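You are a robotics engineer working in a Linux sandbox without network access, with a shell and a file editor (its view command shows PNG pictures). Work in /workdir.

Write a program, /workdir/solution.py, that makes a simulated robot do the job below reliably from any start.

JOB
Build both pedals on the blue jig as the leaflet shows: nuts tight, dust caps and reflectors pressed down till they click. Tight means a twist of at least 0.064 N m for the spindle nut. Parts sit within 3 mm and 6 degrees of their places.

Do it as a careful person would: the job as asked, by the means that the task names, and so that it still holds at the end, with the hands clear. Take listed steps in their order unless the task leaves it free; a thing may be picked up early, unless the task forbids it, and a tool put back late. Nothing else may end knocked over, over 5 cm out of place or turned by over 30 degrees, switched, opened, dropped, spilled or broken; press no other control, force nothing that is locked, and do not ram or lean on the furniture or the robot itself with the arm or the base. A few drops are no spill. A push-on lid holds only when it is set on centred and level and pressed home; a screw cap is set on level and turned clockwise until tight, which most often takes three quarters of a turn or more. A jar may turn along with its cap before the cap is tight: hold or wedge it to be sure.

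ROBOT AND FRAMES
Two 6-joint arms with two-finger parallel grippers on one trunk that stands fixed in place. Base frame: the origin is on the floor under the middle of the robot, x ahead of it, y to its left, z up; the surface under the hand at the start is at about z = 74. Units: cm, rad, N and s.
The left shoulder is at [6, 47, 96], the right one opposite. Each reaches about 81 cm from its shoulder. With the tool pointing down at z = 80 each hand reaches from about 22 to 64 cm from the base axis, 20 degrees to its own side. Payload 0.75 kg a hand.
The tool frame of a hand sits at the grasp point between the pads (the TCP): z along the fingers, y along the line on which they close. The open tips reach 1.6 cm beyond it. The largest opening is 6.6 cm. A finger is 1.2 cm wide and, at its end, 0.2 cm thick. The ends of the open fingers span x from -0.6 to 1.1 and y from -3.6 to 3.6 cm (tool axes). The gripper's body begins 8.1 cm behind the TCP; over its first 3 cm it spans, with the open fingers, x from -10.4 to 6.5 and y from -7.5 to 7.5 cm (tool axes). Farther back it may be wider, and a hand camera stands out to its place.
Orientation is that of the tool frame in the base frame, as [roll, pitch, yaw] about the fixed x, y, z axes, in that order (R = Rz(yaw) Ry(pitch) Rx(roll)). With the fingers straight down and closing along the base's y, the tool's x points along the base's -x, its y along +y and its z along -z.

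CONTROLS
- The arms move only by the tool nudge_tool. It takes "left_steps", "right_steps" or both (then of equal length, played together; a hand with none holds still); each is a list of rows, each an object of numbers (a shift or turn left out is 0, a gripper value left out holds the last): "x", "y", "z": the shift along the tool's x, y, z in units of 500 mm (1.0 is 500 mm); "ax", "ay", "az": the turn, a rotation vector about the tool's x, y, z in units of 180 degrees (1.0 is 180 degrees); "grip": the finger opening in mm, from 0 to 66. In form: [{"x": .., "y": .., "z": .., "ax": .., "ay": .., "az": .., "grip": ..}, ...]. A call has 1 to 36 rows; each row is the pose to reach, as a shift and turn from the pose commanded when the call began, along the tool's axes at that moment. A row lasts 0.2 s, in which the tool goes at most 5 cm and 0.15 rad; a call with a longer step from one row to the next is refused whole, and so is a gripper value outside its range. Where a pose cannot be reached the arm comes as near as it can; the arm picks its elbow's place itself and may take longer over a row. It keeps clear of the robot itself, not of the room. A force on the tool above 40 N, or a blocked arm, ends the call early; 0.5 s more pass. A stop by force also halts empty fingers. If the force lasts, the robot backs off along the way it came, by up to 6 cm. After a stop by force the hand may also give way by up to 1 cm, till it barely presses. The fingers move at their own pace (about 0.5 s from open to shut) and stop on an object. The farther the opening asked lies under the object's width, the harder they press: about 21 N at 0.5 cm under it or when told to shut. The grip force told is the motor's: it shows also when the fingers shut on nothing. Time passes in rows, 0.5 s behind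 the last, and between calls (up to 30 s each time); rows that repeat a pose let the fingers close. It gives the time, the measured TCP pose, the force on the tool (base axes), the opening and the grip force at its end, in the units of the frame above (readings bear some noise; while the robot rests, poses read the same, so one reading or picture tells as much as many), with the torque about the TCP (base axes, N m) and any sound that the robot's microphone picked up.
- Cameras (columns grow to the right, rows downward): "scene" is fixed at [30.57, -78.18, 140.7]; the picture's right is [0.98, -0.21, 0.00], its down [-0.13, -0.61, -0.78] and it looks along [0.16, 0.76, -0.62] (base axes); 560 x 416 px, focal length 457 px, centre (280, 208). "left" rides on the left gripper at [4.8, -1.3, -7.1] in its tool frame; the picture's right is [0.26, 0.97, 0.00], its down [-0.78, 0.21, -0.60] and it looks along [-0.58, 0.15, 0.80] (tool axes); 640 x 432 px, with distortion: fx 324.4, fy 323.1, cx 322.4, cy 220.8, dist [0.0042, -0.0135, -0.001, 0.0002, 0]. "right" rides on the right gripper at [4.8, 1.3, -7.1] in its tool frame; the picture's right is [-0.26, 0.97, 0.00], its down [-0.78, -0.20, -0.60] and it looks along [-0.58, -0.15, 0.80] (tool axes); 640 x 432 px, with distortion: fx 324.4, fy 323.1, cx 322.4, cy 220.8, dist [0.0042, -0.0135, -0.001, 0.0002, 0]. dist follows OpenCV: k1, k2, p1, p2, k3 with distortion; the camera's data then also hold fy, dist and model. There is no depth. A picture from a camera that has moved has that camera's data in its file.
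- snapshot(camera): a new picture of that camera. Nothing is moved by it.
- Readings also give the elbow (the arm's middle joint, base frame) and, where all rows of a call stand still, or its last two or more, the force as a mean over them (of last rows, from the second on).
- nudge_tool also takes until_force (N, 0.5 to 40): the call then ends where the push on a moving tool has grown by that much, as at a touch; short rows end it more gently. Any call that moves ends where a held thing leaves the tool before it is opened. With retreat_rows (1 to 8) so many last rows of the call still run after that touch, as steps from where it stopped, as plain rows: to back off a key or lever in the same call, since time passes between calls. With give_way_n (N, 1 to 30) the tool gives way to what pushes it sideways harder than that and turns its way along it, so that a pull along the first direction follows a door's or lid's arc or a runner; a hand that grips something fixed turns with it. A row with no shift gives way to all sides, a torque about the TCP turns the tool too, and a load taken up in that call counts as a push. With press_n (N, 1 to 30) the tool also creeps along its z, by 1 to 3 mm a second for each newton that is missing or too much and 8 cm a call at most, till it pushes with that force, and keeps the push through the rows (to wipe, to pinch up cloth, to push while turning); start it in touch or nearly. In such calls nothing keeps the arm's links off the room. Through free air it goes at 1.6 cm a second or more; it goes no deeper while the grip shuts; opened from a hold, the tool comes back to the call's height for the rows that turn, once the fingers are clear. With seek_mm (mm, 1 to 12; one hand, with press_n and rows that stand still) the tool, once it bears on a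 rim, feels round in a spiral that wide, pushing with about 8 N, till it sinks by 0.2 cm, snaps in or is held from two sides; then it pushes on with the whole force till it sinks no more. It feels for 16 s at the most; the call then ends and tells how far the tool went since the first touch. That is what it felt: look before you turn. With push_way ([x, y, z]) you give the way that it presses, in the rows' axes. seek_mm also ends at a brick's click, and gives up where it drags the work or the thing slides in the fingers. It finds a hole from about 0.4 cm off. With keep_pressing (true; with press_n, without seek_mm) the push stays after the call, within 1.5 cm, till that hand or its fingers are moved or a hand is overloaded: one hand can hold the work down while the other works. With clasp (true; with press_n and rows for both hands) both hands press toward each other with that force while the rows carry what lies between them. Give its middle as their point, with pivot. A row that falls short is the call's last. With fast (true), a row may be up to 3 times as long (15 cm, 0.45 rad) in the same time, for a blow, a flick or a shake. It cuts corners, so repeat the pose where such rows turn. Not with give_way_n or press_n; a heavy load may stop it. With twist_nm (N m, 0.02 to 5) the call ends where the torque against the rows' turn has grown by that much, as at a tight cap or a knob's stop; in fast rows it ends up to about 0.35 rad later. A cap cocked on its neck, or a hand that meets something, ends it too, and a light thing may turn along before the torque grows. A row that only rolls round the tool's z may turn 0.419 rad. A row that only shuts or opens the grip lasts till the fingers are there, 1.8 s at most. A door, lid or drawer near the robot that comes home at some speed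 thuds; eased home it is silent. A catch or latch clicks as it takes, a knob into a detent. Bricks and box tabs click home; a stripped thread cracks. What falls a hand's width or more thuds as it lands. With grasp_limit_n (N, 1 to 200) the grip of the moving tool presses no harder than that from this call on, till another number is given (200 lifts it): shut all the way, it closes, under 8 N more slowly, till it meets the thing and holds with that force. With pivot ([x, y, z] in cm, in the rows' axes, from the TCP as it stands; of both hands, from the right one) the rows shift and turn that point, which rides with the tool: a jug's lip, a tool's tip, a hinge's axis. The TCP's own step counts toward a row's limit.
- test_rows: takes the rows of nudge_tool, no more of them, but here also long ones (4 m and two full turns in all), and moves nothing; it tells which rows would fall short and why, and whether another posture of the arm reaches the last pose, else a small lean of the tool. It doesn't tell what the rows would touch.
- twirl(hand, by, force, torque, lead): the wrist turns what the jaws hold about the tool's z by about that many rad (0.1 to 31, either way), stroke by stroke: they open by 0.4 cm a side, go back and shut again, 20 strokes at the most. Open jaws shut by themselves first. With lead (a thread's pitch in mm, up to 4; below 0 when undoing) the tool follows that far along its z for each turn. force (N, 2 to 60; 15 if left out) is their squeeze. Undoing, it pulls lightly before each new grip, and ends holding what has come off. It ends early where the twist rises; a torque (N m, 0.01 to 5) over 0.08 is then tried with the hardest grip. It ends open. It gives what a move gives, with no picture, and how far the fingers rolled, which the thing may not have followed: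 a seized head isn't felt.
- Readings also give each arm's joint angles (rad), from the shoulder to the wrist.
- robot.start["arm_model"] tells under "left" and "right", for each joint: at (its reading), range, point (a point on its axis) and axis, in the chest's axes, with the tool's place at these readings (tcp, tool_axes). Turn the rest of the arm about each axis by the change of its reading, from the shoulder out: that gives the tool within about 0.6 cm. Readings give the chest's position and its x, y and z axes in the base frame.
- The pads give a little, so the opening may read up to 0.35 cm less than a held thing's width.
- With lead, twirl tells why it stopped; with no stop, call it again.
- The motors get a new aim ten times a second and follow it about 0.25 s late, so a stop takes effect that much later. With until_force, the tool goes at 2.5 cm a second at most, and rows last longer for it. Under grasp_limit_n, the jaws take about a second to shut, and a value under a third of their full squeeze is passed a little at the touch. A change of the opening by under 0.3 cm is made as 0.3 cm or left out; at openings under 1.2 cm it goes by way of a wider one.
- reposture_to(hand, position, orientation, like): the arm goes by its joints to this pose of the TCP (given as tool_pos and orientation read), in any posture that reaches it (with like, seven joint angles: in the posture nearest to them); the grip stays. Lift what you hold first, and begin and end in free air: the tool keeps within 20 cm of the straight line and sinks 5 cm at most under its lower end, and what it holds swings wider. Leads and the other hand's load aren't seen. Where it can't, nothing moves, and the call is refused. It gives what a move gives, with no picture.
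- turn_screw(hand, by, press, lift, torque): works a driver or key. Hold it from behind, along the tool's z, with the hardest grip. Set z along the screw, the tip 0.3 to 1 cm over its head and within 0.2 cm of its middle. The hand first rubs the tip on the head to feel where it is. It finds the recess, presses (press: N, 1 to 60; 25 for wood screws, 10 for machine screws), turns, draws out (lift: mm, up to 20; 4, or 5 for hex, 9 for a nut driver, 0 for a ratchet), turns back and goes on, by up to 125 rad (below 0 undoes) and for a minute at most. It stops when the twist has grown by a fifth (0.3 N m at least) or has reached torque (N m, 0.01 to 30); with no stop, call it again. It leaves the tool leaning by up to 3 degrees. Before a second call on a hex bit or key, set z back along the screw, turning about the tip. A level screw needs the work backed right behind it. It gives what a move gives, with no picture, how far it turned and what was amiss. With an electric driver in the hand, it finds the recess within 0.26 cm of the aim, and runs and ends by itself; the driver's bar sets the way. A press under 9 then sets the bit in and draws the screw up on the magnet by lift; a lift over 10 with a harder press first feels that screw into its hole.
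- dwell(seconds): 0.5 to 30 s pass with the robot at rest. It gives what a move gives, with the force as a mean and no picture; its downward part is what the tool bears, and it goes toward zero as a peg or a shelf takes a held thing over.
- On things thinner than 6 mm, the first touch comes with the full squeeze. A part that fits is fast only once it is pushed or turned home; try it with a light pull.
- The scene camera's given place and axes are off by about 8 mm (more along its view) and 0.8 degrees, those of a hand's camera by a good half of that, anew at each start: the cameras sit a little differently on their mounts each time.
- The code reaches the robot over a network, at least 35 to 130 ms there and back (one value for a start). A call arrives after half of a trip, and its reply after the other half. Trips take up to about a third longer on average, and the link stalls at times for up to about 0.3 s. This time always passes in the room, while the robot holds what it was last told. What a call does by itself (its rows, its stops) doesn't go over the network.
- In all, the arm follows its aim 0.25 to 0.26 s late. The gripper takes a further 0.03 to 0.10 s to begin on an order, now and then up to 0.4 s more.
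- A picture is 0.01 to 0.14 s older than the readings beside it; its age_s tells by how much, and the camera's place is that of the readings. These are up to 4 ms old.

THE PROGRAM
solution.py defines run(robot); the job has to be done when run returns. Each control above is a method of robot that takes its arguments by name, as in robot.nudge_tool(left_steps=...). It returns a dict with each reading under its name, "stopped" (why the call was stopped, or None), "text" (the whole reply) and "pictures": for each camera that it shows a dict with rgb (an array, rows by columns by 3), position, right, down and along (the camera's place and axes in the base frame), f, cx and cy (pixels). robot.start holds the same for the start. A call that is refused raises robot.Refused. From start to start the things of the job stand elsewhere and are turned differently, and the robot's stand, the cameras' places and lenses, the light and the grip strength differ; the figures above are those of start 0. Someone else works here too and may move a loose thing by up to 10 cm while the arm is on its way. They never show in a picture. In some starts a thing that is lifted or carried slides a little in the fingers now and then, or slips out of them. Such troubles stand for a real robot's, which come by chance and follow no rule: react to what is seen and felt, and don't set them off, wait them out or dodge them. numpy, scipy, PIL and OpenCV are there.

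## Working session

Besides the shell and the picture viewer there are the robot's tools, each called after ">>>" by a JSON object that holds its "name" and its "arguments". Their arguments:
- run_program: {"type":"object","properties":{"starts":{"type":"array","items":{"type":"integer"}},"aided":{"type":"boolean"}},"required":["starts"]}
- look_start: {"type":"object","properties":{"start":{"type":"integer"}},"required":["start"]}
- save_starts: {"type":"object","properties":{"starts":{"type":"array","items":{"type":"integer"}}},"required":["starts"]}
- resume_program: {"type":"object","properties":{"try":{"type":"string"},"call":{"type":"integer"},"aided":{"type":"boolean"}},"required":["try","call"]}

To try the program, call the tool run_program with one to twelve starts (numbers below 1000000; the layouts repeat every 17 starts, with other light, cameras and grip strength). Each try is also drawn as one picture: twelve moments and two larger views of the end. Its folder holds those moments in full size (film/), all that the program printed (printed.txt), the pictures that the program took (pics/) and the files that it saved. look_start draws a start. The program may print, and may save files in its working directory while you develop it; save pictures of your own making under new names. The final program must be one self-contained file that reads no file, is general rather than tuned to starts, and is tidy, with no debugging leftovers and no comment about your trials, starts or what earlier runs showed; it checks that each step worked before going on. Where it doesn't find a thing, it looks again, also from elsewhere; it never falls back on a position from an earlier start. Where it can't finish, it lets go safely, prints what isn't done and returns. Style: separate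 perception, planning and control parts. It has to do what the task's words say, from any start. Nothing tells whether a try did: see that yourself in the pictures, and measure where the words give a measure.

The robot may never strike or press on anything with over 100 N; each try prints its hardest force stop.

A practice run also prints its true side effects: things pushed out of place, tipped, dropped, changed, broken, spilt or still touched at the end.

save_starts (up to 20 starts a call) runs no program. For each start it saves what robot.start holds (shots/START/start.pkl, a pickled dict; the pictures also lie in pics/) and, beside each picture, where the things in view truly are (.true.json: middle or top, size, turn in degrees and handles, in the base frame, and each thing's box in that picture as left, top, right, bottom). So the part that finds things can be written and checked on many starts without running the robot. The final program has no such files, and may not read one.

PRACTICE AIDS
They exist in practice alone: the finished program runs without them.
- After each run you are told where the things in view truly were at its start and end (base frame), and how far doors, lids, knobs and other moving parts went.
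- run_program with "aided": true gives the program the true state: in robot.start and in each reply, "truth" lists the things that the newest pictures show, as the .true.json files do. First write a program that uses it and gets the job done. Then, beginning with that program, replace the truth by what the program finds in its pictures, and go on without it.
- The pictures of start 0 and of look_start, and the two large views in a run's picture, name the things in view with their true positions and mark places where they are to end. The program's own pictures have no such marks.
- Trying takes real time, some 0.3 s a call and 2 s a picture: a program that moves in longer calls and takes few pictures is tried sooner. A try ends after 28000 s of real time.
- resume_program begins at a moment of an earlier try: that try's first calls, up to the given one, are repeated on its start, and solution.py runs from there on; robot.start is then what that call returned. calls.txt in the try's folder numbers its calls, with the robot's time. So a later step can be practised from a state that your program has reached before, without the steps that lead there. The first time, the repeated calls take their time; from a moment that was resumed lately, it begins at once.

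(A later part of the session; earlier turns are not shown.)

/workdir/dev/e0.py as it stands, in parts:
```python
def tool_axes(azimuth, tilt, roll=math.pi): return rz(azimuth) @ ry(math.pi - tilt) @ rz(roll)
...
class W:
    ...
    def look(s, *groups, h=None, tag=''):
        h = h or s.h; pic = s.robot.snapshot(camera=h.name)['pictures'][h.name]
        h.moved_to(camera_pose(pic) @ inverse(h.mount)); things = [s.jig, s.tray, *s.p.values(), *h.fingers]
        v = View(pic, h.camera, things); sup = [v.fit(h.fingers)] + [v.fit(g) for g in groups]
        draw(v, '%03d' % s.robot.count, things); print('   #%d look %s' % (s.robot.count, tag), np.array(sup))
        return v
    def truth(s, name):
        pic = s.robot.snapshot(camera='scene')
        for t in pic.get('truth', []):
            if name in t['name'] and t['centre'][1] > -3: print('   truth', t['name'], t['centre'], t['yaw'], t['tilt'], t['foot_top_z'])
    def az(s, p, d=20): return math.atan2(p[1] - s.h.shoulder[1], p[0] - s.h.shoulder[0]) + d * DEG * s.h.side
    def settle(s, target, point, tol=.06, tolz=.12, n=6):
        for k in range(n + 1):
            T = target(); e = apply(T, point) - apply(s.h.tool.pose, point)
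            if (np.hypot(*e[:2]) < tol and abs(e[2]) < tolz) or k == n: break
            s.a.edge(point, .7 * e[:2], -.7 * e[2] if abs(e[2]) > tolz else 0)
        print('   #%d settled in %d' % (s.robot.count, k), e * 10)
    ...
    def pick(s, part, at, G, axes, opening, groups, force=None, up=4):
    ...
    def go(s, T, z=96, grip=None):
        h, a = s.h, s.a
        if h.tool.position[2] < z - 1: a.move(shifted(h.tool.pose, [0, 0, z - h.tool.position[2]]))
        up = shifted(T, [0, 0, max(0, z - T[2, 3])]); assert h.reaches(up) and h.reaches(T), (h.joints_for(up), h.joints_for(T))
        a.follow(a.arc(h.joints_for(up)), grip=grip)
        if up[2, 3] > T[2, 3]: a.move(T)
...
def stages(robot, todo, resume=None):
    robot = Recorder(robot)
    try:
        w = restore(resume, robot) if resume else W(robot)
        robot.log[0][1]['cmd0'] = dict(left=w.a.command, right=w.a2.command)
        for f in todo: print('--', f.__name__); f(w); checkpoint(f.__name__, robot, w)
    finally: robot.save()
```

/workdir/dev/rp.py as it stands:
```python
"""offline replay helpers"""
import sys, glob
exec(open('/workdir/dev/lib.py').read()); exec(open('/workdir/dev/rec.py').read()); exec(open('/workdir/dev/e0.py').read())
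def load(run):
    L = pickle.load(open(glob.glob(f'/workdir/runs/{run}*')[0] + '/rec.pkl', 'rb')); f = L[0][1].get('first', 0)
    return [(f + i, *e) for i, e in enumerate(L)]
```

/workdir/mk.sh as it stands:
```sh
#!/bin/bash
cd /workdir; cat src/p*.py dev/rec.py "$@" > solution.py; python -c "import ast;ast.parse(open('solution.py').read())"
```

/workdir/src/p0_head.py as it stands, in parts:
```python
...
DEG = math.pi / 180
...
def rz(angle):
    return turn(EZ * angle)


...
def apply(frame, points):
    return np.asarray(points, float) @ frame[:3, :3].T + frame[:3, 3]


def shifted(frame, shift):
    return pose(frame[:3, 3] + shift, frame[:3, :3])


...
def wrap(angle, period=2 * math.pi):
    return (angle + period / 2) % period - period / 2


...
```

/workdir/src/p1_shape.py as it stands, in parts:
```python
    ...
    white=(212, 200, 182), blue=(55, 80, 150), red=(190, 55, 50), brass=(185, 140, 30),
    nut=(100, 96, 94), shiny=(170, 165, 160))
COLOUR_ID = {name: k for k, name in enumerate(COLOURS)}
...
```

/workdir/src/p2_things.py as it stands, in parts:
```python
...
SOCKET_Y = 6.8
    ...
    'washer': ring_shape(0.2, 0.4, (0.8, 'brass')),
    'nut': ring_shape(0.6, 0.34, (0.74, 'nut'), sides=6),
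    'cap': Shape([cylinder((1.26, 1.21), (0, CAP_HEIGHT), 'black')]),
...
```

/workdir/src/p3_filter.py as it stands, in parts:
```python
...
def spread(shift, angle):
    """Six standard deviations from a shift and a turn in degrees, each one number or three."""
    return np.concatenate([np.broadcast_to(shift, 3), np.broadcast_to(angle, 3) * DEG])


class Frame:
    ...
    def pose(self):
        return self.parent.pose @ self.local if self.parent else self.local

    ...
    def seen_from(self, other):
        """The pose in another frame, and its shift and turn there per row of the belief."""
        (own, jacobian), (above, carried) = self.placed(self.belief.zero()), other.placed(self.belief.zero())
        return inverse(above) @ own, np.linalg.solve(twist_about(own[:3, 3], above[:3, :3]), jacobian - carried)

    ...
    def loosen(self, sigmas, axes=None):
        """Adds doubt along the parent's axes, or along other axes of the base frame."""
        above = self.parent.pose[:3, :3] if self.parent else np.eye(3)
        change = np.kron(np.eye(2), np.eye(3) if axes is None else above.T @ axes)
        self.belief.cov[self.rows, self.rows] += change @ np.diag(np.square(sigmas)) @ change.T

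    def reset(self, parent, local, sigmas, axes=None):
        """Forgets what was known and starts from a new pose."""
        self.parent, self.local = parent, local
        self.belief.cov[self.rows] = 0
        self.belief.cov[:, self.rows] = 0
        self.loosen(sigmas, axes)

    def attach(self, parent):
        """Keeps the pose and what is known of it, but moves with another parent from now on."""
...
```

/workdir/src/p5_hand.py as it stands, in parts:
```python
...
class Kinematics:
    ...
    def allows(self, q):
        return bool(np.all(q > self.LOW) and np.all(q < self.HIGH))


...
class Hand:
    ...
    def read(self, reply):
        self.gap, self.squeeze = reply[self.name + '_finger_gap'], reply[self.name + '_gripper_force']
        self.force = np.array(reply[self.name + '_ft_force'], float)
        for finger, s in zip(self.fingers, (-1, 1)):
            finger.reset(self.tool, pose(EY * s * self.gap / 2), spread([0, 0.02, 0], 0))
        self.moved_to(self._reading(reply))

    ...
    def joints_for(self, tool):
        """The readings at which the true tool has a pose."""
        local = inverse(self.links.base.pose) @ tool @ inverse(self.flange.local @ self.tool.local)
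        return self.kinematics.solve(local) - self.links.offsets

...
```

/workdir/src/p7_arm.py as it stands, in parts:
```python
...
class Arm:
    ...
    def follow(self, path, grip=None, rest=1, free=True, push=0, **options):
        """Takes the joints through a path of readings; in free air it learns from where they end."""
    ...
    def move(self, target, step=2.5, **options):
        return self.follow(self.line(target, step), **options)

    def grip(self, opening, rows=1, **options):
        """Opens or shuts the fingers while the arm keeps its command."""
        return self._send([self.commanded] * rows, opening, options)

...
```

```bash
cd /workdir
cat > dev/e3.py <<'E'
def see(w, part, tag='', rock=1):
    sp, body = w.p['spindle'], w.p['body']
    sp.loosen(spread(0, [rock, rock, 0])); part.loosen(spread(.01, 1)); body.loosen(spread(0.01, [.2, .2, 2]))
    w.look([part], [w.jig, sp, body], tag=tag); loc = part.seen_from(sp)[0]; rel = loc[:3, 3] - [0, 0, 12.6]
    print('     rel mm', rel * 10, 'tilt', loc[:2, 2] / DEG, 'sp', sp.local[:2, 2] / DEG, 'F', w.h.force); return rel
def hop(w, part, deep=.55, n=10):
    h, a, sp = w.h, w.a, w.p['spindle']; tip = apply(sp.local, [0, 0, 12.6]); R = h.tool.pose[:3, :3]; c = lambda: apply(part.local, [0, 0, 0]); bias = np.zeros(3)
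    for k in range(n):
        tgt = lambda z: pose(apply(w.jig.pose, tip) + bias + [0, 0, z] - R @ c(), R)
        a.move(tgt(.4), step=.6, rest=0); a.move(tgt(-deep), step=.3, free=False, rest=0); rel = see(w, part)
        if rel[2] < -.2 and np.hypot(*rel[:2]) < .2: return tgt
        bias[:2] -= (.7 if k == 0 else .4) * rel[:2]
def fetch(w, name, short, mid, az=None):
    h, a, part, sp, body = w.h, w.a, w.p[name], w.p['spindle'], w.p['body']; G = np.array([.12, 0, 1.2])
    w.pick(part, np.array([0, 0, mid]), G, tool_axes(w.az(part.position, 40) if az is None else az, 33 * DEG), 3.0, [[w.tray] + [w.p[n] for n in ('washer', 'outer bearing', 'nut') if w.p[n].parent is w.tray]], 200, up=2)
    a.move(shifted(h.tool.pose, [0, 0, 2.5]), step=.6); w.look([part]); w.truth(short); print(part.pose[:3, 2:].T)
    R = tool_axes(w.az(sp.position, 20), 33 * DEG); c = lambda: apply(part.local, [0, 0, 0])
    tgt = lambda z: pose(apply(sp.pose, [0, 0, z]) - R @ c(), R)
    w.go(shifted(tgt(15), [2, 0, 0]), z=93); see(w, part); a.move(tgt(13.3), step=.5); see(w, part)
def drop(w, name, short, seat):
    h, a, part, sp, body = w.h, w.a, w.p[name], w.p['spindle'], w.p['body']
    tgt = hop(w, part); a.move(tgt(-.9), step=.2, free=False); see(w, part); w.truth(short)
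    a.grip(2.4); w.truth(short); part.reset(sp, pose([0, 0, seat]), spread([.03, .03, .3], 2)); see(w, part); print(part.local[:3, 2:].T)
    a.move(shifted(h.tool.pose, [0, 0, 2.5])); see(w, part); w.truth(short); w.truth('pedal body')
def outer_on(w):
    w.a.grip(0, 2, grasp_limit_n=200); see(w, w.p['outer bearing']); drop(w, 'outer bearing', 'outer', 11)
def washer(w): fetch(w, 'washer', 'washer', .1)
def washer_on(w): drop(w, 'washer', 'washer', 11.5)
def nut(w):
    yaw = math.atan2(*w.tray.pose[1::-1, 0]); az = w.az(w.p['nut'].position, 30); fetch(w, 'nut', 'nut', .35, az + wrap(yaw - az, 60 * DEG))
def run(robot): stages(robot, [outer_on, washer, washer_on, nut], '/workdir/runs/021_start7/ck_outer.pkl')
E
./mk.sh dev/e0.py dev/e3.py
```

```text
(no output)
```

>>> {"name": "resume_program", "arguments": {"try": "021_start7", "call": 270, "aided": true}}

```text
start 7: the program ran to its end; ended at 399 s after 94 calls; force stops 0; side effects: pd nut is still touched; picture: runs/024_start7/film.png
truly, at the start (base frame, cm): pedal spindle middle [63.8, 16.9, 81.7], turned -97.0 degrees; dust seal middle [48.7, 18.7, 76.4], turned -97.0 degrees; inner bearing middle [49.4, 24.5, 76.5], turned -97.0 degrees; pedal body middle [50.5, 46.3, 78.4], turned -74.0 degrees; outer bearing middle [50.1, 30.3, 76.5], turned -97.0 degrees; spindle washer middle [50.8, 36.0, 76.4], turned -97.0 degrees; pedal spindle middle [65.9, -14.3, 81.7], turned -91.0 degrees; dust seal middle [50.7, -14.1, 76.4], turned -91.0 degrees; inner bearing middle [50.6, -19.9, 76.5], turned -91.0 degrees; pedal body middle [55.3, -40.2, 78.4], turned 56.0 degrees; outer bearing middle [50.5, -25.7, 76.5], turned -91.0 degrees; spindle washer middle [50.5, -31.5, 76.4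], turned -91.0 degrees; spindle nut middle [55.9, 17.9, 76.6], turned -97.0 degrees; dust cap middle [40.9, 16.4, 75.0], turned -35.0 degrees; pedal reflector middle [57.3, 29.6, 78.5], turned -97.0 degrees; pedal reflector middle [58.0, 35.4, 78.5], turned -97.0 degrees
truly, at the end (base frame, cm): pedal spindle middle [54.0, 7.8, 81.5], turned -91.0 degrees; pedal body middle [54.1, 7.8, 82.2], turned -90.0 degrees; spindle washer middle [54.0, 7.7, 86.7], turned -128.0 degrees; pedal spindle middle [65.9, -14.3, 81.7], turned -91.0 degrees; dust seal middle [50.7, -14.1, 76.4], turned -91.0 degrees; inner bearing middle [50.6, -19.9, 76.5], turned -91.0 degrees; pedal body middle [55.3, -40.2, 78.4], turned 56.0 degrees; outer bearing middle [50.5, -25.7, 76.5], turned -91.0 degrees; spindle washer middle [50.5, -31.5, 76.4], turned -91.0 degrees; spindle nut middle [53.9, 7.5, 88.9], turned -109.0 degrees; dust cap middle [40.9, 16.4, 75.0], turned -35.0 degrees; pedal reflector middle [57.4, 29.4, 78.5], turned -97.0 degrees; pedal reflector middle [58.1, 35.1, 78.5], turned -97.0 degrees; spindle nut middle [57.9, -14.2, 76.6], turned -91.0 degrees; dust cap middle [61.4, 5.1, 75.0], turned -65.0 degrees; pedal reflector middle [57.7, -26.0, 78.5], turned -91.0 degrees
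 -0.  -0. -16.] tilt [ 0. -0.] sp [-0.12  0.11] F [-0.7  0.7  0.2]
[[ 0.  0.  1.]
 [ 0.  0. 11.]]
   #289 look  [0.81 0.   0.76]
     rel mm [  0.  -0. -16.] tilt [ 0. -0.] sp [-0.18  0.1 ] F [ 0.2  0.1 -3.4]
   truth outer bearing [54.0, 7.8, 86.4] -131.0 0 [86.1, 86.6]
   truth pedal body [54.1, 7.8, 82.2] -90.0 0 [77.8, 86.6]
== checkpoint outer_on call 291
-- washer
   #295 look  [0.97 0.92]
   #297 look  [0.97 0.91]
   #302 settled in 3 [-0.14 -0.44  0.31]
   #303 look  [0.97 0.95]
   #308 settled in 5 [-0.48  0.6  -0.8 ]
   gap 1.4 33.4
   #310 look  [0.95 0.81]
   in hand [0.23 0.   1.35] [0.02 0.01 0.04 0.03 0.03 0.03]
   #312 look  [0.95 0.78]
   truth spindle washer [51.0, 35.5, 78.9] -84.0 5 [78.7, 79.0]
[[ 0.03  0.03  1.  ]
 [51.09 35.54 78.73]]
   #317 look  [0.87 0.95 0.69]
     rel mm [19.76 -3.4  26.27] tilt [ 1.66 -1.85] sp [-0.15  0.88] F [ 0.9 -0.5  1.3]
   #319 look  [0.76 0.67 0.78]
     rel mm [ 1.34 -0.46  7.59] tilt [ 1.81 -0.24] sp [-0.21  0.34] F [ 5.9 -5.1 -0.3]
== checkpoint washer call 319
-- washer_on
   #322 look  [0.81 0.88 0.78]
     rel mm [ 0.44 -0.62 -5.08] tilt [1.91 0.99] sp [-0.53 -0.56] F [ 0.8 -0.5  1.7]
   #324 look  [0.85 0.79 0.79]
     rel mm [ 0.59 -0.52 -6.5 ] tilt [2.   1.24] sp [-0.62 -0.71] F [ 6.  -3.9 -0.9]
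   truth spindle washer [54.0, 7.6, 87.2] -130.0 4 [87.0, 87.3]
   truth spindle washer [54.0, 7.7, 86.7] -128.0 0 [86.7, 86.8]
   #328 look  [0.81 0.95 0.8 ]
     rel mm [ 0.13  0.28 -8.48] tilt [-0.38  0.81] sp [-0.34  0.1 ] F [ 5.8 -5.3 -0.2]
[[-0.01  0.01  1.  ]
 [ 0.01  0.03 11.75]]
   #330 look  [0.76 0.94 0.83]
     rel mm [ 0.16  0.27 -8.31] tilt [-0.47  0.68] sp [-0.36 -0.02] F [ 0.7  0.3 -1.9]
   truth spindle washer [54.0, 7.7, 86.7] -128.0 0 [86.7, 86.8]
   truth pedal body [54.1, 7.8, 82.2] -90.0 0 [77.8, 86.6]
== checkpoint washer_on call 332
-- nut
   #336 look  [0.76 0.91]
   #338 look  [0.8  0.88]
   #346 settled in 6 [ 1.08 -0.85  0.52]
   #347 look  [0.83 0.66]
   #353 settled in 6 [0.13 0.32 0.85]
   gap 1.21 33.0
   #355 look  [0.91 0.63]
   in hand [0.28 0.04 1.09] [0.02 0.02 0.04 0.02 0.02 0.02]
   #357 look  [0.82 0.69]
   truth spindle nut [56.0, 17.5, 79.2] -97.0 1 [78.9, 79.5]
[[-0.    0.01  1.  ]
 [55.97 17.58 78.81]]
   #362 look  [0.87 0.4  0.79]
     rel mm [20.31 -5.18 28.02] tilt [-0.05  0.59] sp [-0.59 -0.05] F [ 0.6 -0.9  1.5]
   #364 look  [0.86 0.59 0.81]
     rel mm [-0.52 -2.75  7.46] tilt [1.18 0.25] sp [-0.5   0.08] F [ 3.7 -3.4 -2.5]
== checkpoint nut call 364
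```

```bash
cd /workdir; head -c 4500 runs/024_start7/printed.txt
```

```text
-- outer_on
   #272 look  [0.88 0.87 0.81]
     rel mm [-1.6  -0.81  2.34] tilt [ 0.6  -1.58] sp [-0.53 -0.07] F [-3.7  3.2 -0.2]
   #275 look  [0.74 0.9  0.82]
     rel mm [-0.68 -2.36  0.35] tilt [-0.93 -0.27] sp [ 0.21 -0.59] F [0.2 0.5 5. ]
   #278 look  [0.8  0.9  0.83]
     rel mm [-0.29 -1.96  0.31] tilt [-1.09 -0.56] sp [ 0.11 -0.01] F [-3.1  2.   6. ]
   #281 look  [0.81 0.88 0.81]
     rel mm [-0.17  0.44 -4.28] tilt [-0.36 -0.62] sp [-0.32 -0.  ] F [ 1.1 -0.1  1.4]
   #283 look  [0.83 0.92 0.78]
     rel mm [-0.23  0.64 -7.64] tilt [-0.47 -0.54] sp [-0.53  0.06] F [ 1.  -1.3  1.5]
   truth outer bearing [53.9, 7.9, 87.2] -127.0 0 [87.0, 87.5]
   truth outer bearing [54.0, 7.8, 86.4] -131.0 0 [86.1, 86.6]
   #287 look  [0.79 0.   0.74]
     rel mm [ -0.  -0. -16.] tilt [ 0. -0.] sp [-0.12  0.11] F [-0.7  0.7  0.2]
[[ 0.  0.  1.]
 [ 0.  0. 11.]]
   #289 look  [0.81 0.   0.76]
     rel mm [  0.  -0. -16.] tilt [ 0. -0.] sp [-0.18  0.1 ] F [ 0.2  0.1 -3.4]
   truth outer bearing [54.0, 7.8, 86.4] -131.0 0 [86.1, 86.6]
   truth pedal body [54.1, 7.8, 82.2] -90.0 0 [77.8, 86.6]
== checkpoint outer_on call 291
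-- washer
   #295 look  [0.97 0.92]
   #297 look  [0.97 0.91]
   #302 settled in 3 [-0.14 -0.44  0.31]
   #303 look  [0.97 0.95]
   #308 settled in 5 [-0.48  0.6  -0.8 ]
   gap 1.4 33.4
   #310 look  [0.95 0.81]
   in hand [0.23 0.   1.35] [0.02 0.01 0.04 0.03 0.03 0.03]
   #312 look  [0.95 0.78]
   truth spindle washer [51.0, 35.5, 78.9] -84.0 5 [78.7, 79.0]
[[ 0.03  0.03  1.  ]
 [51.09 35.54 78.73]]
   #317 look  [0.87 0.95 0.69]
     rel mm [19.76 -3.4  26.27] tilt [ 1.66 -1.85] sp [-0.15  0.88] F [ 0.9 -0.5  1.3]
   #319 look  [0.76 0.67 0.78]
     rel mm [ 1.34 -0.46  7.59] tilt [ 1.81 -0.24] sp [-0.21  0.34] F [ 5.9 -5.1 -0.3]
== checkpoint washer call 319
-- washer_on
   #322 look  [0.81 0.88 0.78]
     rel mm [ 0.44 -0.62 -5.08] tilt [1.91 0.99] sp [-0.53 -0.56] F [ 0.8 -0.5  1.7]
   #324 look  [0.85 0.79 0.79]
     rel mm [ 0.59 -0.52 -6.5 ] tilt [2.   1.24] sp [-0.62 -0.71] F [ 6.  -3.9 -0.9]
   truth spindle washer [54.0, 7.6, 87.2] -130.0 4 [87.0, 87.3]
   truth spindle washer [54.0, 7.7, 86.7] -128.0 0 [86.7, 86.8]
   #328 look  [0.81 0.95 0.8 ]
     rel mm [ 0.13  0.28 -8.48] tilt [-0.38  0.81] sp [-0.34  0.1 ] F [ 5.8 -5.3 -0.2]
[[-0.01  0.01  1.  ]
 [ 0.01  0.03 11.75]]
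   #330 look  [0.76 0.94 0.83]
     rel mm [ 0.16  0.27 -8.31] tilt [-0.47  0.68] sp [-0.36 -0.02] F [ 0.7  0.3 -1.9]
   truth spindle washer [54.0, 7.7, 86.7] -128.0 0 [86.7, 86.8]
   truth pedal body [54.1, 7.8, 82.2] -90.0 0 [77.8, 86.6]
== checkpoint washer_on call 332
-- nut
   #336 look  [0.76 0.91]
   #338 look  [0.8  0.88]
   #346 settled in 6 [ 1.08 -0.85  0.52]
   #347 look  [0.83 0.66]
   #353 settled in 6 [0.13 0.32 0.85]
   gap 1.21 33.0
   #355 look  [0.91 0.63]
   in hand [0.28 0.04 1.09] [0.02 0.02 0.04 0.02 0.02 0.02]
   #357 look  [0.82 0.69]
   truth spindle nut [56.0, 17.5, 79.2] -97.0 1 [78.9, 79.5]
[[-0.    0.01  1.  ]
 [55.97 17.58 78.81]]
   #362 look  [0.87 0.4  0.79]
     rel mm [20.31 -5.18 28.02] tilt [-0.05  0.59] sp [-0.59 -0.05] F [ 0.6 -0.9  1.5]
   #364 look  [0.86 0.59 0.81]
     rel mm [-0.52 -2.75  7.46] tilt [1.18 0.25] sp [-0.5   0.08] F [ 3.7 -3.4 -2.5]
== checkpoint nut call 364
```

```bash
cd /workdir; python dev/vs.py 024 4 2.2 r287:220,110,200,170 r330 r338 r347 r355 r357 r362 r364 338 355 362 364
```

```text
(no output)
```

View /workdir/tmp/a.png

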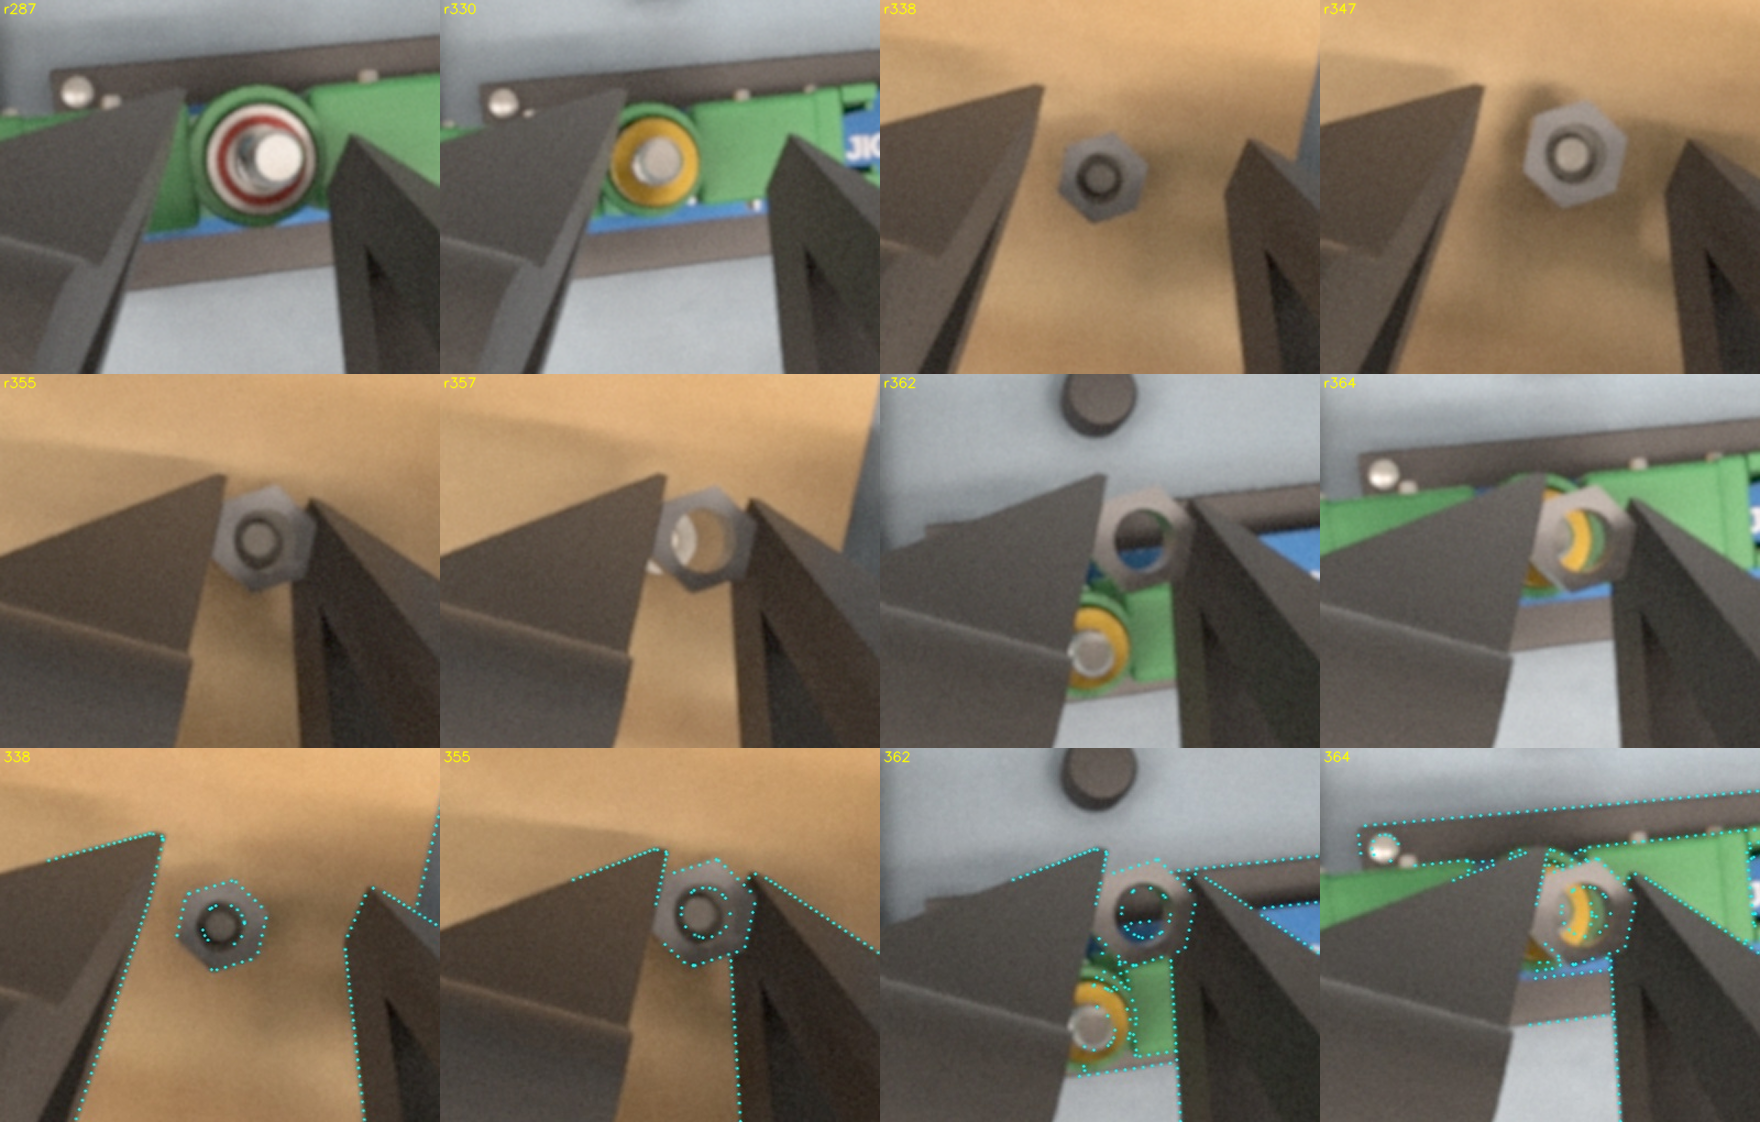

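```bash
cd /workdir; sed -i "s/ring_shape(0.6, 0.34, (0.74, 'nut'), sides=6)/ring_shape(0.6, 0.43, (0.74, 'nut'), sides=6)/" src/p2_things.py; sed -i "s/nut=(100, 96, 94)/nut=(112, 107, 104)/" src/p1_shape.py
cat > dev/e4.py <<'E'
def stroke(w, c, by, down=0, step=5, **kw):
    h, a = w.h, w.a; T0 = h.tool.pose; n = max(1, round(abs(by) / step))
    path = [h.joints_for(shifted(pose(c, rz(by * DEG * k / n)) @ pose(-c) @ T0, [0, 0, -down])) for k in range(1, n + 1)]
    assert all(h.kinematics.allows(q) for q in path), path[-1]
    a.follow(path, free=False, **kw); r = a.reply
    print('   stroke', by, 'F', h.force, 'T', r['left_torque'], 'Tz tool %.3f' % (np.array(r['left_torque']) @ h.tool.pose[:3, 2]), 'lag', (a.commanded - h.joints) * 1e3, 'gap', h.gap)
def nut_on(w):
    h, a, part, sp, body = w.h, w.a, w.p['nut'], w.p['spindle'], w.p['body']
    w.p['outer bearing'].reset(sp, pose([0, 0, 10.98]), spread(.02, .5))
    R = tool_axes(w.az(sp.position, 70), 36 * DEG); R = rz(50 * DEG) @ h.tool.pose[:3, :3]
    a.move(pose(apply(sp.pose, [0, 0, 13.6]) - R @ part.local[:3, 3], R)); see(w, part); see(w, part)
    tgt = hop(w, part); w.truth('nut'); a.move(tgt(-.9), step=.2, free=False); see(w, part); w.truth('nut')
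def nut_turn(w):
    h, a, part, sp, body = w.h, w.a, w.p['nut'], w.p['spindle'], w.p['body']; c = apply(w.jig.pose, [0, SOCKET_Y, 0])
    for k in range(3): stroke(w, c, -20, .2); w.truth('nut')
    see(w, part); a.grip(2.4); w.truth('nut'); see(w, part)
def run(robot): stages(robot, [nut_on, nut_turn], '/workdir/runs/024_start7/ck_nut.pkl')
E
./mk.sh dev/e0.py dev/e3.py dev/e4.py
```

```text
(no output)
```

>>> {"name": "resume_program", "arguments": {"try": "024_start7", "call": 364, "aided": true}}

```text
start 7: the program crashed; ended at 433 s after 34 calls; force stops 0; side effects: pd nut is still touched; picture: runs/025_start7/film.png
truly, at the start (base frame, cm): pedal spindle middle [63.8, 16.9, 81.7], turned -97.0 degrees; dust seal middle [48.7, 18.7, 76.4], turned -97.0 degrees; inner bearing middle [49.4, 24.5, 76.5], turned -97.0 degrees; pedal body middle [50.5, 46.3, 78.4], turned -74.0 degrees; outer bearing middle [50.1, 30.3, 76.5], turned -97.0 degrees; spindle washer middle [50.8, 36.0, 76.4], turned -97.0 degrees; pedal spindle middle [65.9, -14.3, 81.7], turned -91.0 degrees; dust seal middle [50.7, -14.1, 76.4], turned -91.0 degrees; inner bearing middle [50.6, -19.9, 76.5], turned -91.0 degrees; pedal body middle [55.3, -40.2, 78.4], turned 56.0 degrees; outer bearing middle [50.5, -25.7, 76.5], turned -91.0 degrees; spindle washer middle [50.5, -31.5, 76.4], turned -91.0 degrees; spindle nut middle [55.9, 17.9, 76.6], turned -97.0 degrees; dust cap middle [40.9, 16.4, 75.0], turned -35.0 degrees; pedal reflector middle [57.3, 29.6, 78.5], turned -97.0 degrees; pedal reflector middle [58.0, 35.4, 78.5], turned -97.0 degrees
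truly, at the end (base frame, cm): pedal spindle middle [54.2, 7.8, 82.6], turned -89.0 degrees; pedal body middle [54.2, 7.8, 83.4], turned -89.0 degrees; spindle washer middle [54.3, 7.9, 87.9], turned 152.0 degrees; pedal spindle middle [65.9, -14.3, 81.7], turned -91.0 degrees; dust seal middle [50.7, -14.1, 76.4], turned -91.0 degrees; inner bearing middle [50.6, -19.9, 76.5], turned -91.0 degrees; pedal body middle [55.3, -40.2, 78.4], turned 56.0 degrees; outer bearing middle [50.5, -25.7, 76.5], turned -91.0 degrees; spindle washer middle [50.5, -31.5, 76.4], turned -91.0 degrees; spindle nut middle [54.4, 8.0, 89.1], turned -59.0 degrees; dust cap middle [40.9, 16.4, 75.0], turned -35.0 degrees; pedal reflector middle [57.4, 29.4, 78.5], turned -97.0 degrees; pedal reflector middle [58.1, 35.1, 78.5], turned -97.0 degrees; spindle nut middle [57.9, -14.2, 76.6], turned -91.0 degrees; dust cap middle [61.4, 5.1, 75.0], turned -65.0 degrees; pedal reflector middle [57.7, -26.0, 78.5], turned -91.0 degrees
-- nut_on
   #366 look  [0.83 0.16 0.8 ]
     rel mm [ 3.7  -4.05 17.18] tilt [0.17 1.27] sp [-0.84  0.25] F [-0.2  2.6  1.3]
   #367 look  [0.83 0.47 0.8 ]
     rel mm [ 3.22 -4.19 17.09] tilt [-5.5 -0.6] sp [-0.81  0.22] F [-0.2  2.6  1.3]
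   #370 look  [0.9  0.53 0.73]
     rel mm [-0.56 -2.82  2.08] tilt [-8.62  0.16] sp [-0.17 -0.31] F [ 6.2 -8.7  2. ]
   #373 look  [0.86 0.64 0.75]
     rel mm [-0.06 -0.87  2.4 ] tilt [-9.64 -0.16] sp [-0.27  0.13] F [-6.7  6.6  2.6]
   #376 look  [0.86 0.66 0.75]
     rel mm [0.66 0.02 2.09] tilt [-8.77  1.68] sp [-0.29 -0.62] F [ 6.3 -6.4 -0.3]
   #379 look  [0.87 0.72 0.77]
     rel mm [ 0.39 -1.36  5.66] tilt [-8.45  2.02] sp [-0.18 -0.44] F [ 5.3 -5.9 -0.1]
   #382 look  [0.89 0.56 0.73]
     rel mm [1.2  0.07 1.84] tilt [-6.53  1.64] sp [-1.01 -0.31] F [ 6.7 -7.5  0. ]
   #385 look  [0.87 0.51 0.75]
     rel mm [1.12 0.42 0.56] tilt [-6.67  1.65] sp [-1.02 -0.08] F [ 7.1 -8.9  1.4]
   #388 look  [0.86 0.52 0.72]
     rel mm [0.37 0.27 3.19] tilt [-6.76  0.62] sp [-1.   0.5] F [ 1.5 -1.8 -1.1]
   #391 look  [0.87 0.56 0.77]
     rel mm [0.71 0.41 0.45] tilt [-6.66  1.01] sp [-1.13  0.46] F [ 5.8 -8.1  1.5]
   #394 look  [0.79 0.5  0.56]
     rel mm [-2.31 -2.1  11.95] tilt [-10.42   1.67] sp [1.84 0.64] F [ 1.8 -3.1 14.4]
   #397 look  [0.83 0.54 0.53]
     rel mm [-2.17 -2.13 11.53] tilt [-10.06   0.43] sp [2.27 1.92] F [ 4.  -3.6 13.5]
   truth spindle nut [54.4, 8.0, 89.1] -59.0 2 [88.7, 89.4]
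Traceback (most recent call last):
  File "solution.py", line 1035, in run
    def run(robot): stages(robot, [nut_on, nut_turn], '/workdir/runs/024_start7/ck_nut.pkl')
                    ~~~~~~^^^^^^^^^^^^^^^^^^^^^^^^^^^^^^^^^^^^^^^^^^^^^^^^^^^^^^^^^^^^^^^^^^
  File "solution.py", line 986, in stages
    for f in todo: print('--', f.__name__); f(w); checkpoint(f.__name__, robot, w)
                                            ~^^^
  File "solution.py", line 1030, in nut_on
    tgt = hop(w, part); w.truth('nut'); a.move(tgt(-.9), step=.2, free=False); see(w, part); w.truth('nut')
                                               ~~~^^^^^
TypeError: 'NoneType' object is not callable
```

```bash
cd /workdir; python dev/vs.py 025 5 3 r366:260,120,120,110 r370 r373 r376 r379 r382 r385 r388 r391 r394 366 370 373 376 382; python - <<'E'
exec(open('/workdir/dev/rp.py').read())
for n,name,kw,o in load('025')[1:]:
    if name=='nudge_tool': print(n,o['left_tool_pos'],o['left_ft_force'],o['left_torque'],[k for k in o if not k.startswith(('left','right','chest','clock','text','stopped','pictures','truth'))])
E
```

```text
365 [53.75, 7.35, 90.49] [-0.2, 2.6, 1.3] [-0.13, -0.01, -0.07] []
368 [53.51, 7.48, 89.42] [6.5, -8.3, -0.2] [0.01, 0.09, 0.05] []
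369 [53.59, 7.41, 88.97] [6.2, -8.7, 2.0] [0.05, 0.07, 0.0] []
371 [53.56, 7.63, 89.58] [6.0, -8.4, -0.3] [0.05, 0.1, 0.05] []
372 [53.64, 7.7, 88.98] [-6.7, 6.6, 2.6] [-0.05, -0.05, -0.08] []
374 [53.66, 7.62, 90.3] [-3.3, 3.8, -0.8] [-0.04, -0.08, 0.0] []
375 [53.69, 7.6, 88.97] [6.3, -6.4, -0.3] [0.06, 0.12, 0.03] []
377 [53.52, 7.76, 89.14] [1.4, -1.9, -2.2] [-0.07, -0.04, -0.03] []
378 [53.7, 7.52, 89.32] [5.3, -5.9, -0.1] [0.04, 0.08, 0.04] []
380 [53.55, 7.75, 89.44] [-2.3, 0.7, -1.9] [-0.08, -0.02, -0.06] []
381 [53.62, 7.7, 88.95] [6.7, -7.5, 0.0] [-0.02, 0.09, 0.02] []
383 [53.53, 7.83, 89.2] [3.9, -4.7, -1.7] [-0.06, -0.06, -0.07] []
384 [53.57, 7.79, 88.8] [7.1, -8.9, 1.4] [0.06, 0.11, 0.07] []
386 [53.45, 8.01, 89.01] [-1.2, 0.8, -3.9] [-0.13, -0.17, -0.05] []
387 [53.54, 7.9, 89.07] [1.5, -1.8, -1.1] [0.19, 0.14, 0.04] []
389 [53.52, 7.9, 89.2] [7.5, -8.6, -1.7] [0.15, 0.07, 0.0] []
390 [53.54, 7.9, 88.83] [5.8, -8.1, 1.5] [0.12, 0.13, 0.04] []
392 [53.54, 7.72, 90.16] [-3.5, 4.3, -3.0] [0.01, -0.04, -0.08] []
393 [53.92, 7.69, 89.92] [1.8, -3.1, 14.4] [0.18, 0.02, 0.07] []
395 [53.81, 7.89, 89.92] [-2.2, 2.2, 5.6] [-0.08, -0.11, -0.05] []
396 [54.03, 7.99, 89.88] [4.0, -3.6, 13.5] [0.16, 0.13, 0.04] []
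```

View /workdir/tmp/a.png

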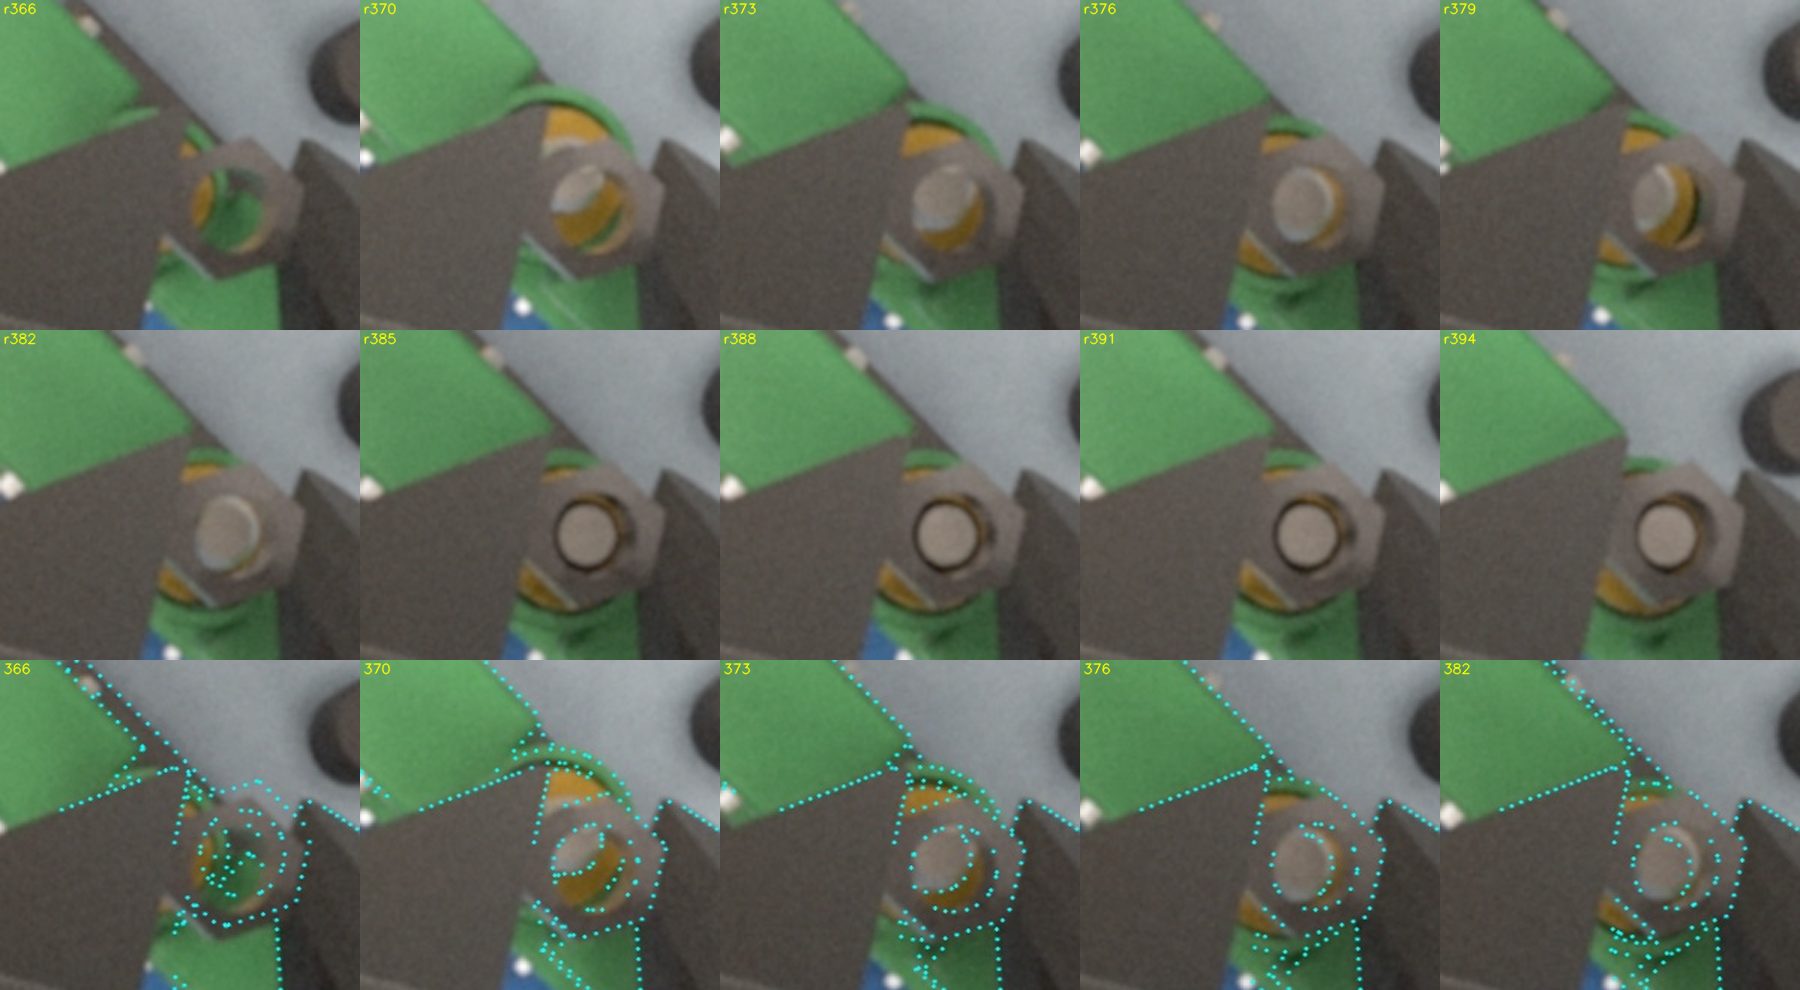

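```bash
cd /workdir
cat > dev/e4.py <<'E'
def stroke(w, c, by, down=0, step=6, **kw):
    h, a = w.h, w.a; T0 = h.tool.pose; n = max(1, round(abs(by) / step))
    path = [h.joints_for(shifted(pose(c, rz(by * DEG * k / n)) @ pose(-c) @ T0, [0, 0, -down])) for k in range(1, n + 1)]
    assert all(h.kinematics.allows(q) for q in path), path[-1]
    a.follow(path, free=False, **kw); r = a.reply
    print('   stroke', by, 'F', h.force, 'T', r['left_torque'], 'Tz tool %.3f' % (np.array(r['left_torque']) @ h.tool.pose[:3, 2]), 'lag', (a.commanded - h.joints) * 1e3, 'gap', h.gap)
def nut_on(w):
    h, a, part, sp, body = w.h, w.a, w.p['nut'], w.p['spindle'], w.p['body']
    w.p['outer bearing'].reset(sp, pose([0, 0, 10.98]), spread(.02, .5))
    part.loosen(spread(.1, 1)); see(w, part)
    tip = apply(sp.local, [0, 0, 12.6]); R = h.tool.pose[:3, :3]; c = lambda: apply(part.local, [0, 0, 0]); bias = np.zeros(3)
    for k in range(10):
        tgt = lambda z: pose(apply(w.jig.pose, tip) + bias + [0, 0, z] - R @ c(), R)
        a.move(tgt(.35), step=.6, rest=0)
        for deep in (.6, .85, 1.1):
            a.move(tgt(-deep), step=.3, free=False, rest=0); print('   dip', part.position - apply(w.jig.pose, tip), h.force)
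            if h.force[2] > 3.5: break
        rel = see(w, part); w.truth('nut')
        if np.hypot(*rel[:2]) < .07: break
        bias[:2] -= (.7 if k == 0 else .4) * rel[:2]
    a.move(tgt(-.2), free=False); a.grip(2.4); w.truth('nut'); part.attach(sp); see(w, part)
def nut_turn(w):
    h, a, part, sp, body = w.h, w.a, w.p['nut'], w.p['spindle'], w.p['body']; G = np.array([.3, 0, 1.2])
    for k in range(14):
        c = apply(w.jig.pose, [0, SOCKET_Y, 0]); z = [t for t in w.robot.snapshot(camera='left')['truth'] if 'nut' in t['name'] and t['centre'][1] > 0][0]; print(k, z['centre'], z['yaw'], z['foot_top_z'])
        R = tool_axes(w.az(c, 58), 38 * DEG); T = pose([c[0], c[1], z['centre'][2] + .05] - R @ G, R)
        if k == 0: a.move(shifted(h.tool.pose, [0, 0, .5]))
        a.move(T, step=2); w.settle(lambda: T, G, .12, .12, 3); a.grip(0, 1, grasp_limit_n=10); stroke(w, c, -48); a.grip(2.4)
def run(robot): stages(robot, [nut_on, nut_turn], '/workdir/runs/024_start7/ck_nut.pkl')
E
./mk.sh dev/e0.py dev/e3.py dev/e4.py
```

```text
(no output)
```

>>> {"name": "resume_program", "arguments": {"try": "024_start7", "call": 364, "aided": true}}

```text
start 7: the program ran to its end; ended at 535 s after 105 calls; force stops 0; side effects: none; picture: runs/026_start7/film.png
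truly, at the start (base frame, cm): pedal spindle middle [63.8, 16.9, 81.7], turned -97.0 degrees; dust seal middle [48.7, 18.7, 76.4], turned -97.0 degrees; inner bearing middle [49.4, 24.5, 76.5], turned -97.0 degrees; pedal body middle [50.5, 46.3, 78.4], turned -74.0 degrees; outer bearing middle [50.1, 30.3, 76.5], turned -97.0 degrees; spindle washer middle [50.8, 36.0, 76.4], turned -97.0 degrees; pedal spindle middle [65.9, -14.3, 81.7], turned -91.0 degrees; dust seal middle [50.7, -14.1, 76.4], turned -91.0 degrees; inner bearing middle [50.6, -19.9, 76.5], turned -91.0 degrees; pedal body middle [55.3, -40.2, 78.4], turned 56.0 degrees; outer bearing middle [50.5, -25.7, 76.5], turned -91.0 degrees; spindle washer middle [50.5, -31.5, 76.4], turned -91.0 degrees; spindle nut middle [55.9, 17.9, 76.6], turned -97.0 degrees; dust cap middle [40.9, 16.4, 75.0], turned -35.0 degrees; pedal reflector middle [57.3, 29.6, 78.5], turned -97.0 degrees; pedal reflector middle [58.0, 35.4, 78.5], turned -97.0 degrees
truly, at the end (base frame, cm): pedal spindle middle [54.0, 7.8, 81.5], turned -94.0 degrees; pedal body middle [54.0, 7.8, 82.2], turned -98.0 degrees; outer bearing middle [54.0, 7.8, 86.4], turned -118.0 degrees; spindle washer middle [54.0, 7.8, 86.7], turned -134.0 degrees; pedal spindle middle [65.9, -14.3, 81.7], turned -91.0 degrees; dust seal middle [50.7, -14.1, 76.4], turned -91.0 degrees; inner bearing middle [50.6, -19.9, 76.5], turned -91.0 degrees; pedal body middle [55.3, -40.2, 78.4], turned 56.0 degrees; outer bearing middle [50.5, -25.7, 76.5], turned -91.0 degrees; spindle washer middle [50.5, -31.5, 76.4], turned -91.0 degrees; spindle nut middle [54.0, 7.8, 87.7], turned -178.0 degrees; dust cap middle [40.9, 16.4, 75.0], turned -35.0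 degrees; pedal reflector middle [57.4, 29.4, 78.5], turned -97.0 degrees; pedal reflector middle [58.1, 35.1, 78.5], turned -97.0 degrees; spindle nut middle [57.9, -14.2, 76.6], turned -91.0 degrees; dust cap middle [61.4, 5.1, 75.0], turned -65.0 degrees
1.06] gap 1.44
2 [54.0, 7.8, 87.9] 156.0 [87.6, 88.2]
   #400 settled in 2 [ 0.4   0.73 -0.8 ]
   stroke -48 F [ 4.7 -3.9 -1.4] T [0.12, 0.06, 0.0] Tz tool 0.048 lag [ -1.42 -30.81  12.17  -1.52  -5.78  -1.17] gap 1.29
3 [54.0, 7.8, 87.9] 122.0 [87.6, 88.2]
   #406 settled in 1 [-0.2  0.   0.7]
   stroke -48 F [ 6.  -5.  -2.2] T [0.08, 0.0, 0.05] Tz tool 0.003 lag [ -1.37 -28.9    9.83   0.02  -7.88  -5.75] gap 1.29
4 [54.0, 7.8, 87.9] 62.0 [87.6, 88.2]
   #414 settled in 3 [-0.11 -0.12  1.19]
   stroke -48 F [ 6.  -6.3 -3. ] T [0.12, -0.01, 0.02] Tz tool 0.052 lag [ -0.77 -32.32  12.43  -1.95  -7.12   2.71] gap 1.29
5 [54.0, 7.8, 87.9] 2.0 [87.6, 88.2]
   #419 settled in 0 [ 0.29  0.75 -1.12]
   stroke -48 F [ 4.7 -4.1  0.3] T [0.14, 0.04, 0.05] Tz tool 0.024 lag [ -1.97 -31.01  12.43   2.32  -7.41  -1.86] gap 1.29
6 [54.0, 7.8, 87.9] -59.0 [87.5, 88.2]
   #425 settled in 1 [-0.11  1.18 -1.03]
   stroke -48 F [ 5.3 -5.1 -2.3] T [0.09, 0.05, 0.0] Tz tool 0.034 lag [ -0.3  -29.09   7.88  -4.2   -1.32   3.19] gap 1.29
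7 [54.0, 7.8, 87.8] -119.0 [87.5, 88.2]
   #433 settled in 3 [0.71 1.01 0.62]
   stroke -48 F [ 4.5 -3.8 -1.9] T [0.1, 0.01, 0.05] Tz tool 0.012 lag [ -0.45 -29.09   9.45  -6.09  -1.67   1.79] gap 1.25
8 [54.0, 7.8, 87.8] -178.0 [87.5, 88.1]
   #439 settled in 1 [-0.52  0.77 -1.04]
   stroke -48 F [ 4.9 -4.8 -2.3] T [0.12, 0.07, -0.01] Tz tool 0.053 lag [ -2.36 -30.83  14.45  -1.87 -11.28   1.22] gap 1.29
9 [54.0, 7.8, 87.8] 122.0 [87.5, 88.1]
   #444 settled in 0 [ 0.59  0.63 -0.4 ]
   stroke -48 F [ 5.1 -5.2 -3. ] T [0.13, 0.06, 0.05] Tz tool 0.013 lag [ -0.6  -33.84  16.91  -5.76  -6.44   4.08] gap 1.29
10 [54.0, 7.8, 87.8] 62.0 [87.5, 88.1]
   #450 settled in 1 [ 0.1  -0.14  0.51]
   stroke -48 F [ 5.5 -4.9  0. ] T [0.05, 0.01, 0.06] Tz tool -0.024 lag [  0.47 -27.53   5.91 -10.66  -2.75   9.47] gap 1.29
11 [54.0, 7.8, 87.7] 1.0 [87.4, 88.1]
   #455 settled in 0 [ 0.6   0.28 -0.4 ]
   stroke -48 F [ 5.6 -4.8 -3.3] T [0.1, 0.04, 0.06] Tz tool -0.006 lag [ -1.26 -29.79  13.96  -3.57 -15.53   1.15] gap 1.29
12 [54.0, 7.8, 87.7] -58.0 [87.4, 88.0]
   #461 settled in 1 [-0.21  0.48  0.5 ]
   stroke -48 F [ 5.8 -4.9 -2.8] T [0.13, 0.02, 0.03] Tz tool 0.040 lag [ -1.12 -31.28  11.42   3.06  -6.32  -6.84] gap 1.29
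13 [54.0, 7.8, 87.7] -119.0 [87.4, 88.0]
   #466 settled in 0 [ 0.48  0.23 -0.71]
   stroke -48 F [ 4.6 -4.8 -2.7] T [0.1, 0.06, 0.03] Tz tool 0.012 lag [ -0.95 -31.19  13.23  -7.92  -9.4    1.71] gap 1.29
== checkpoint nut_turn call 469
```

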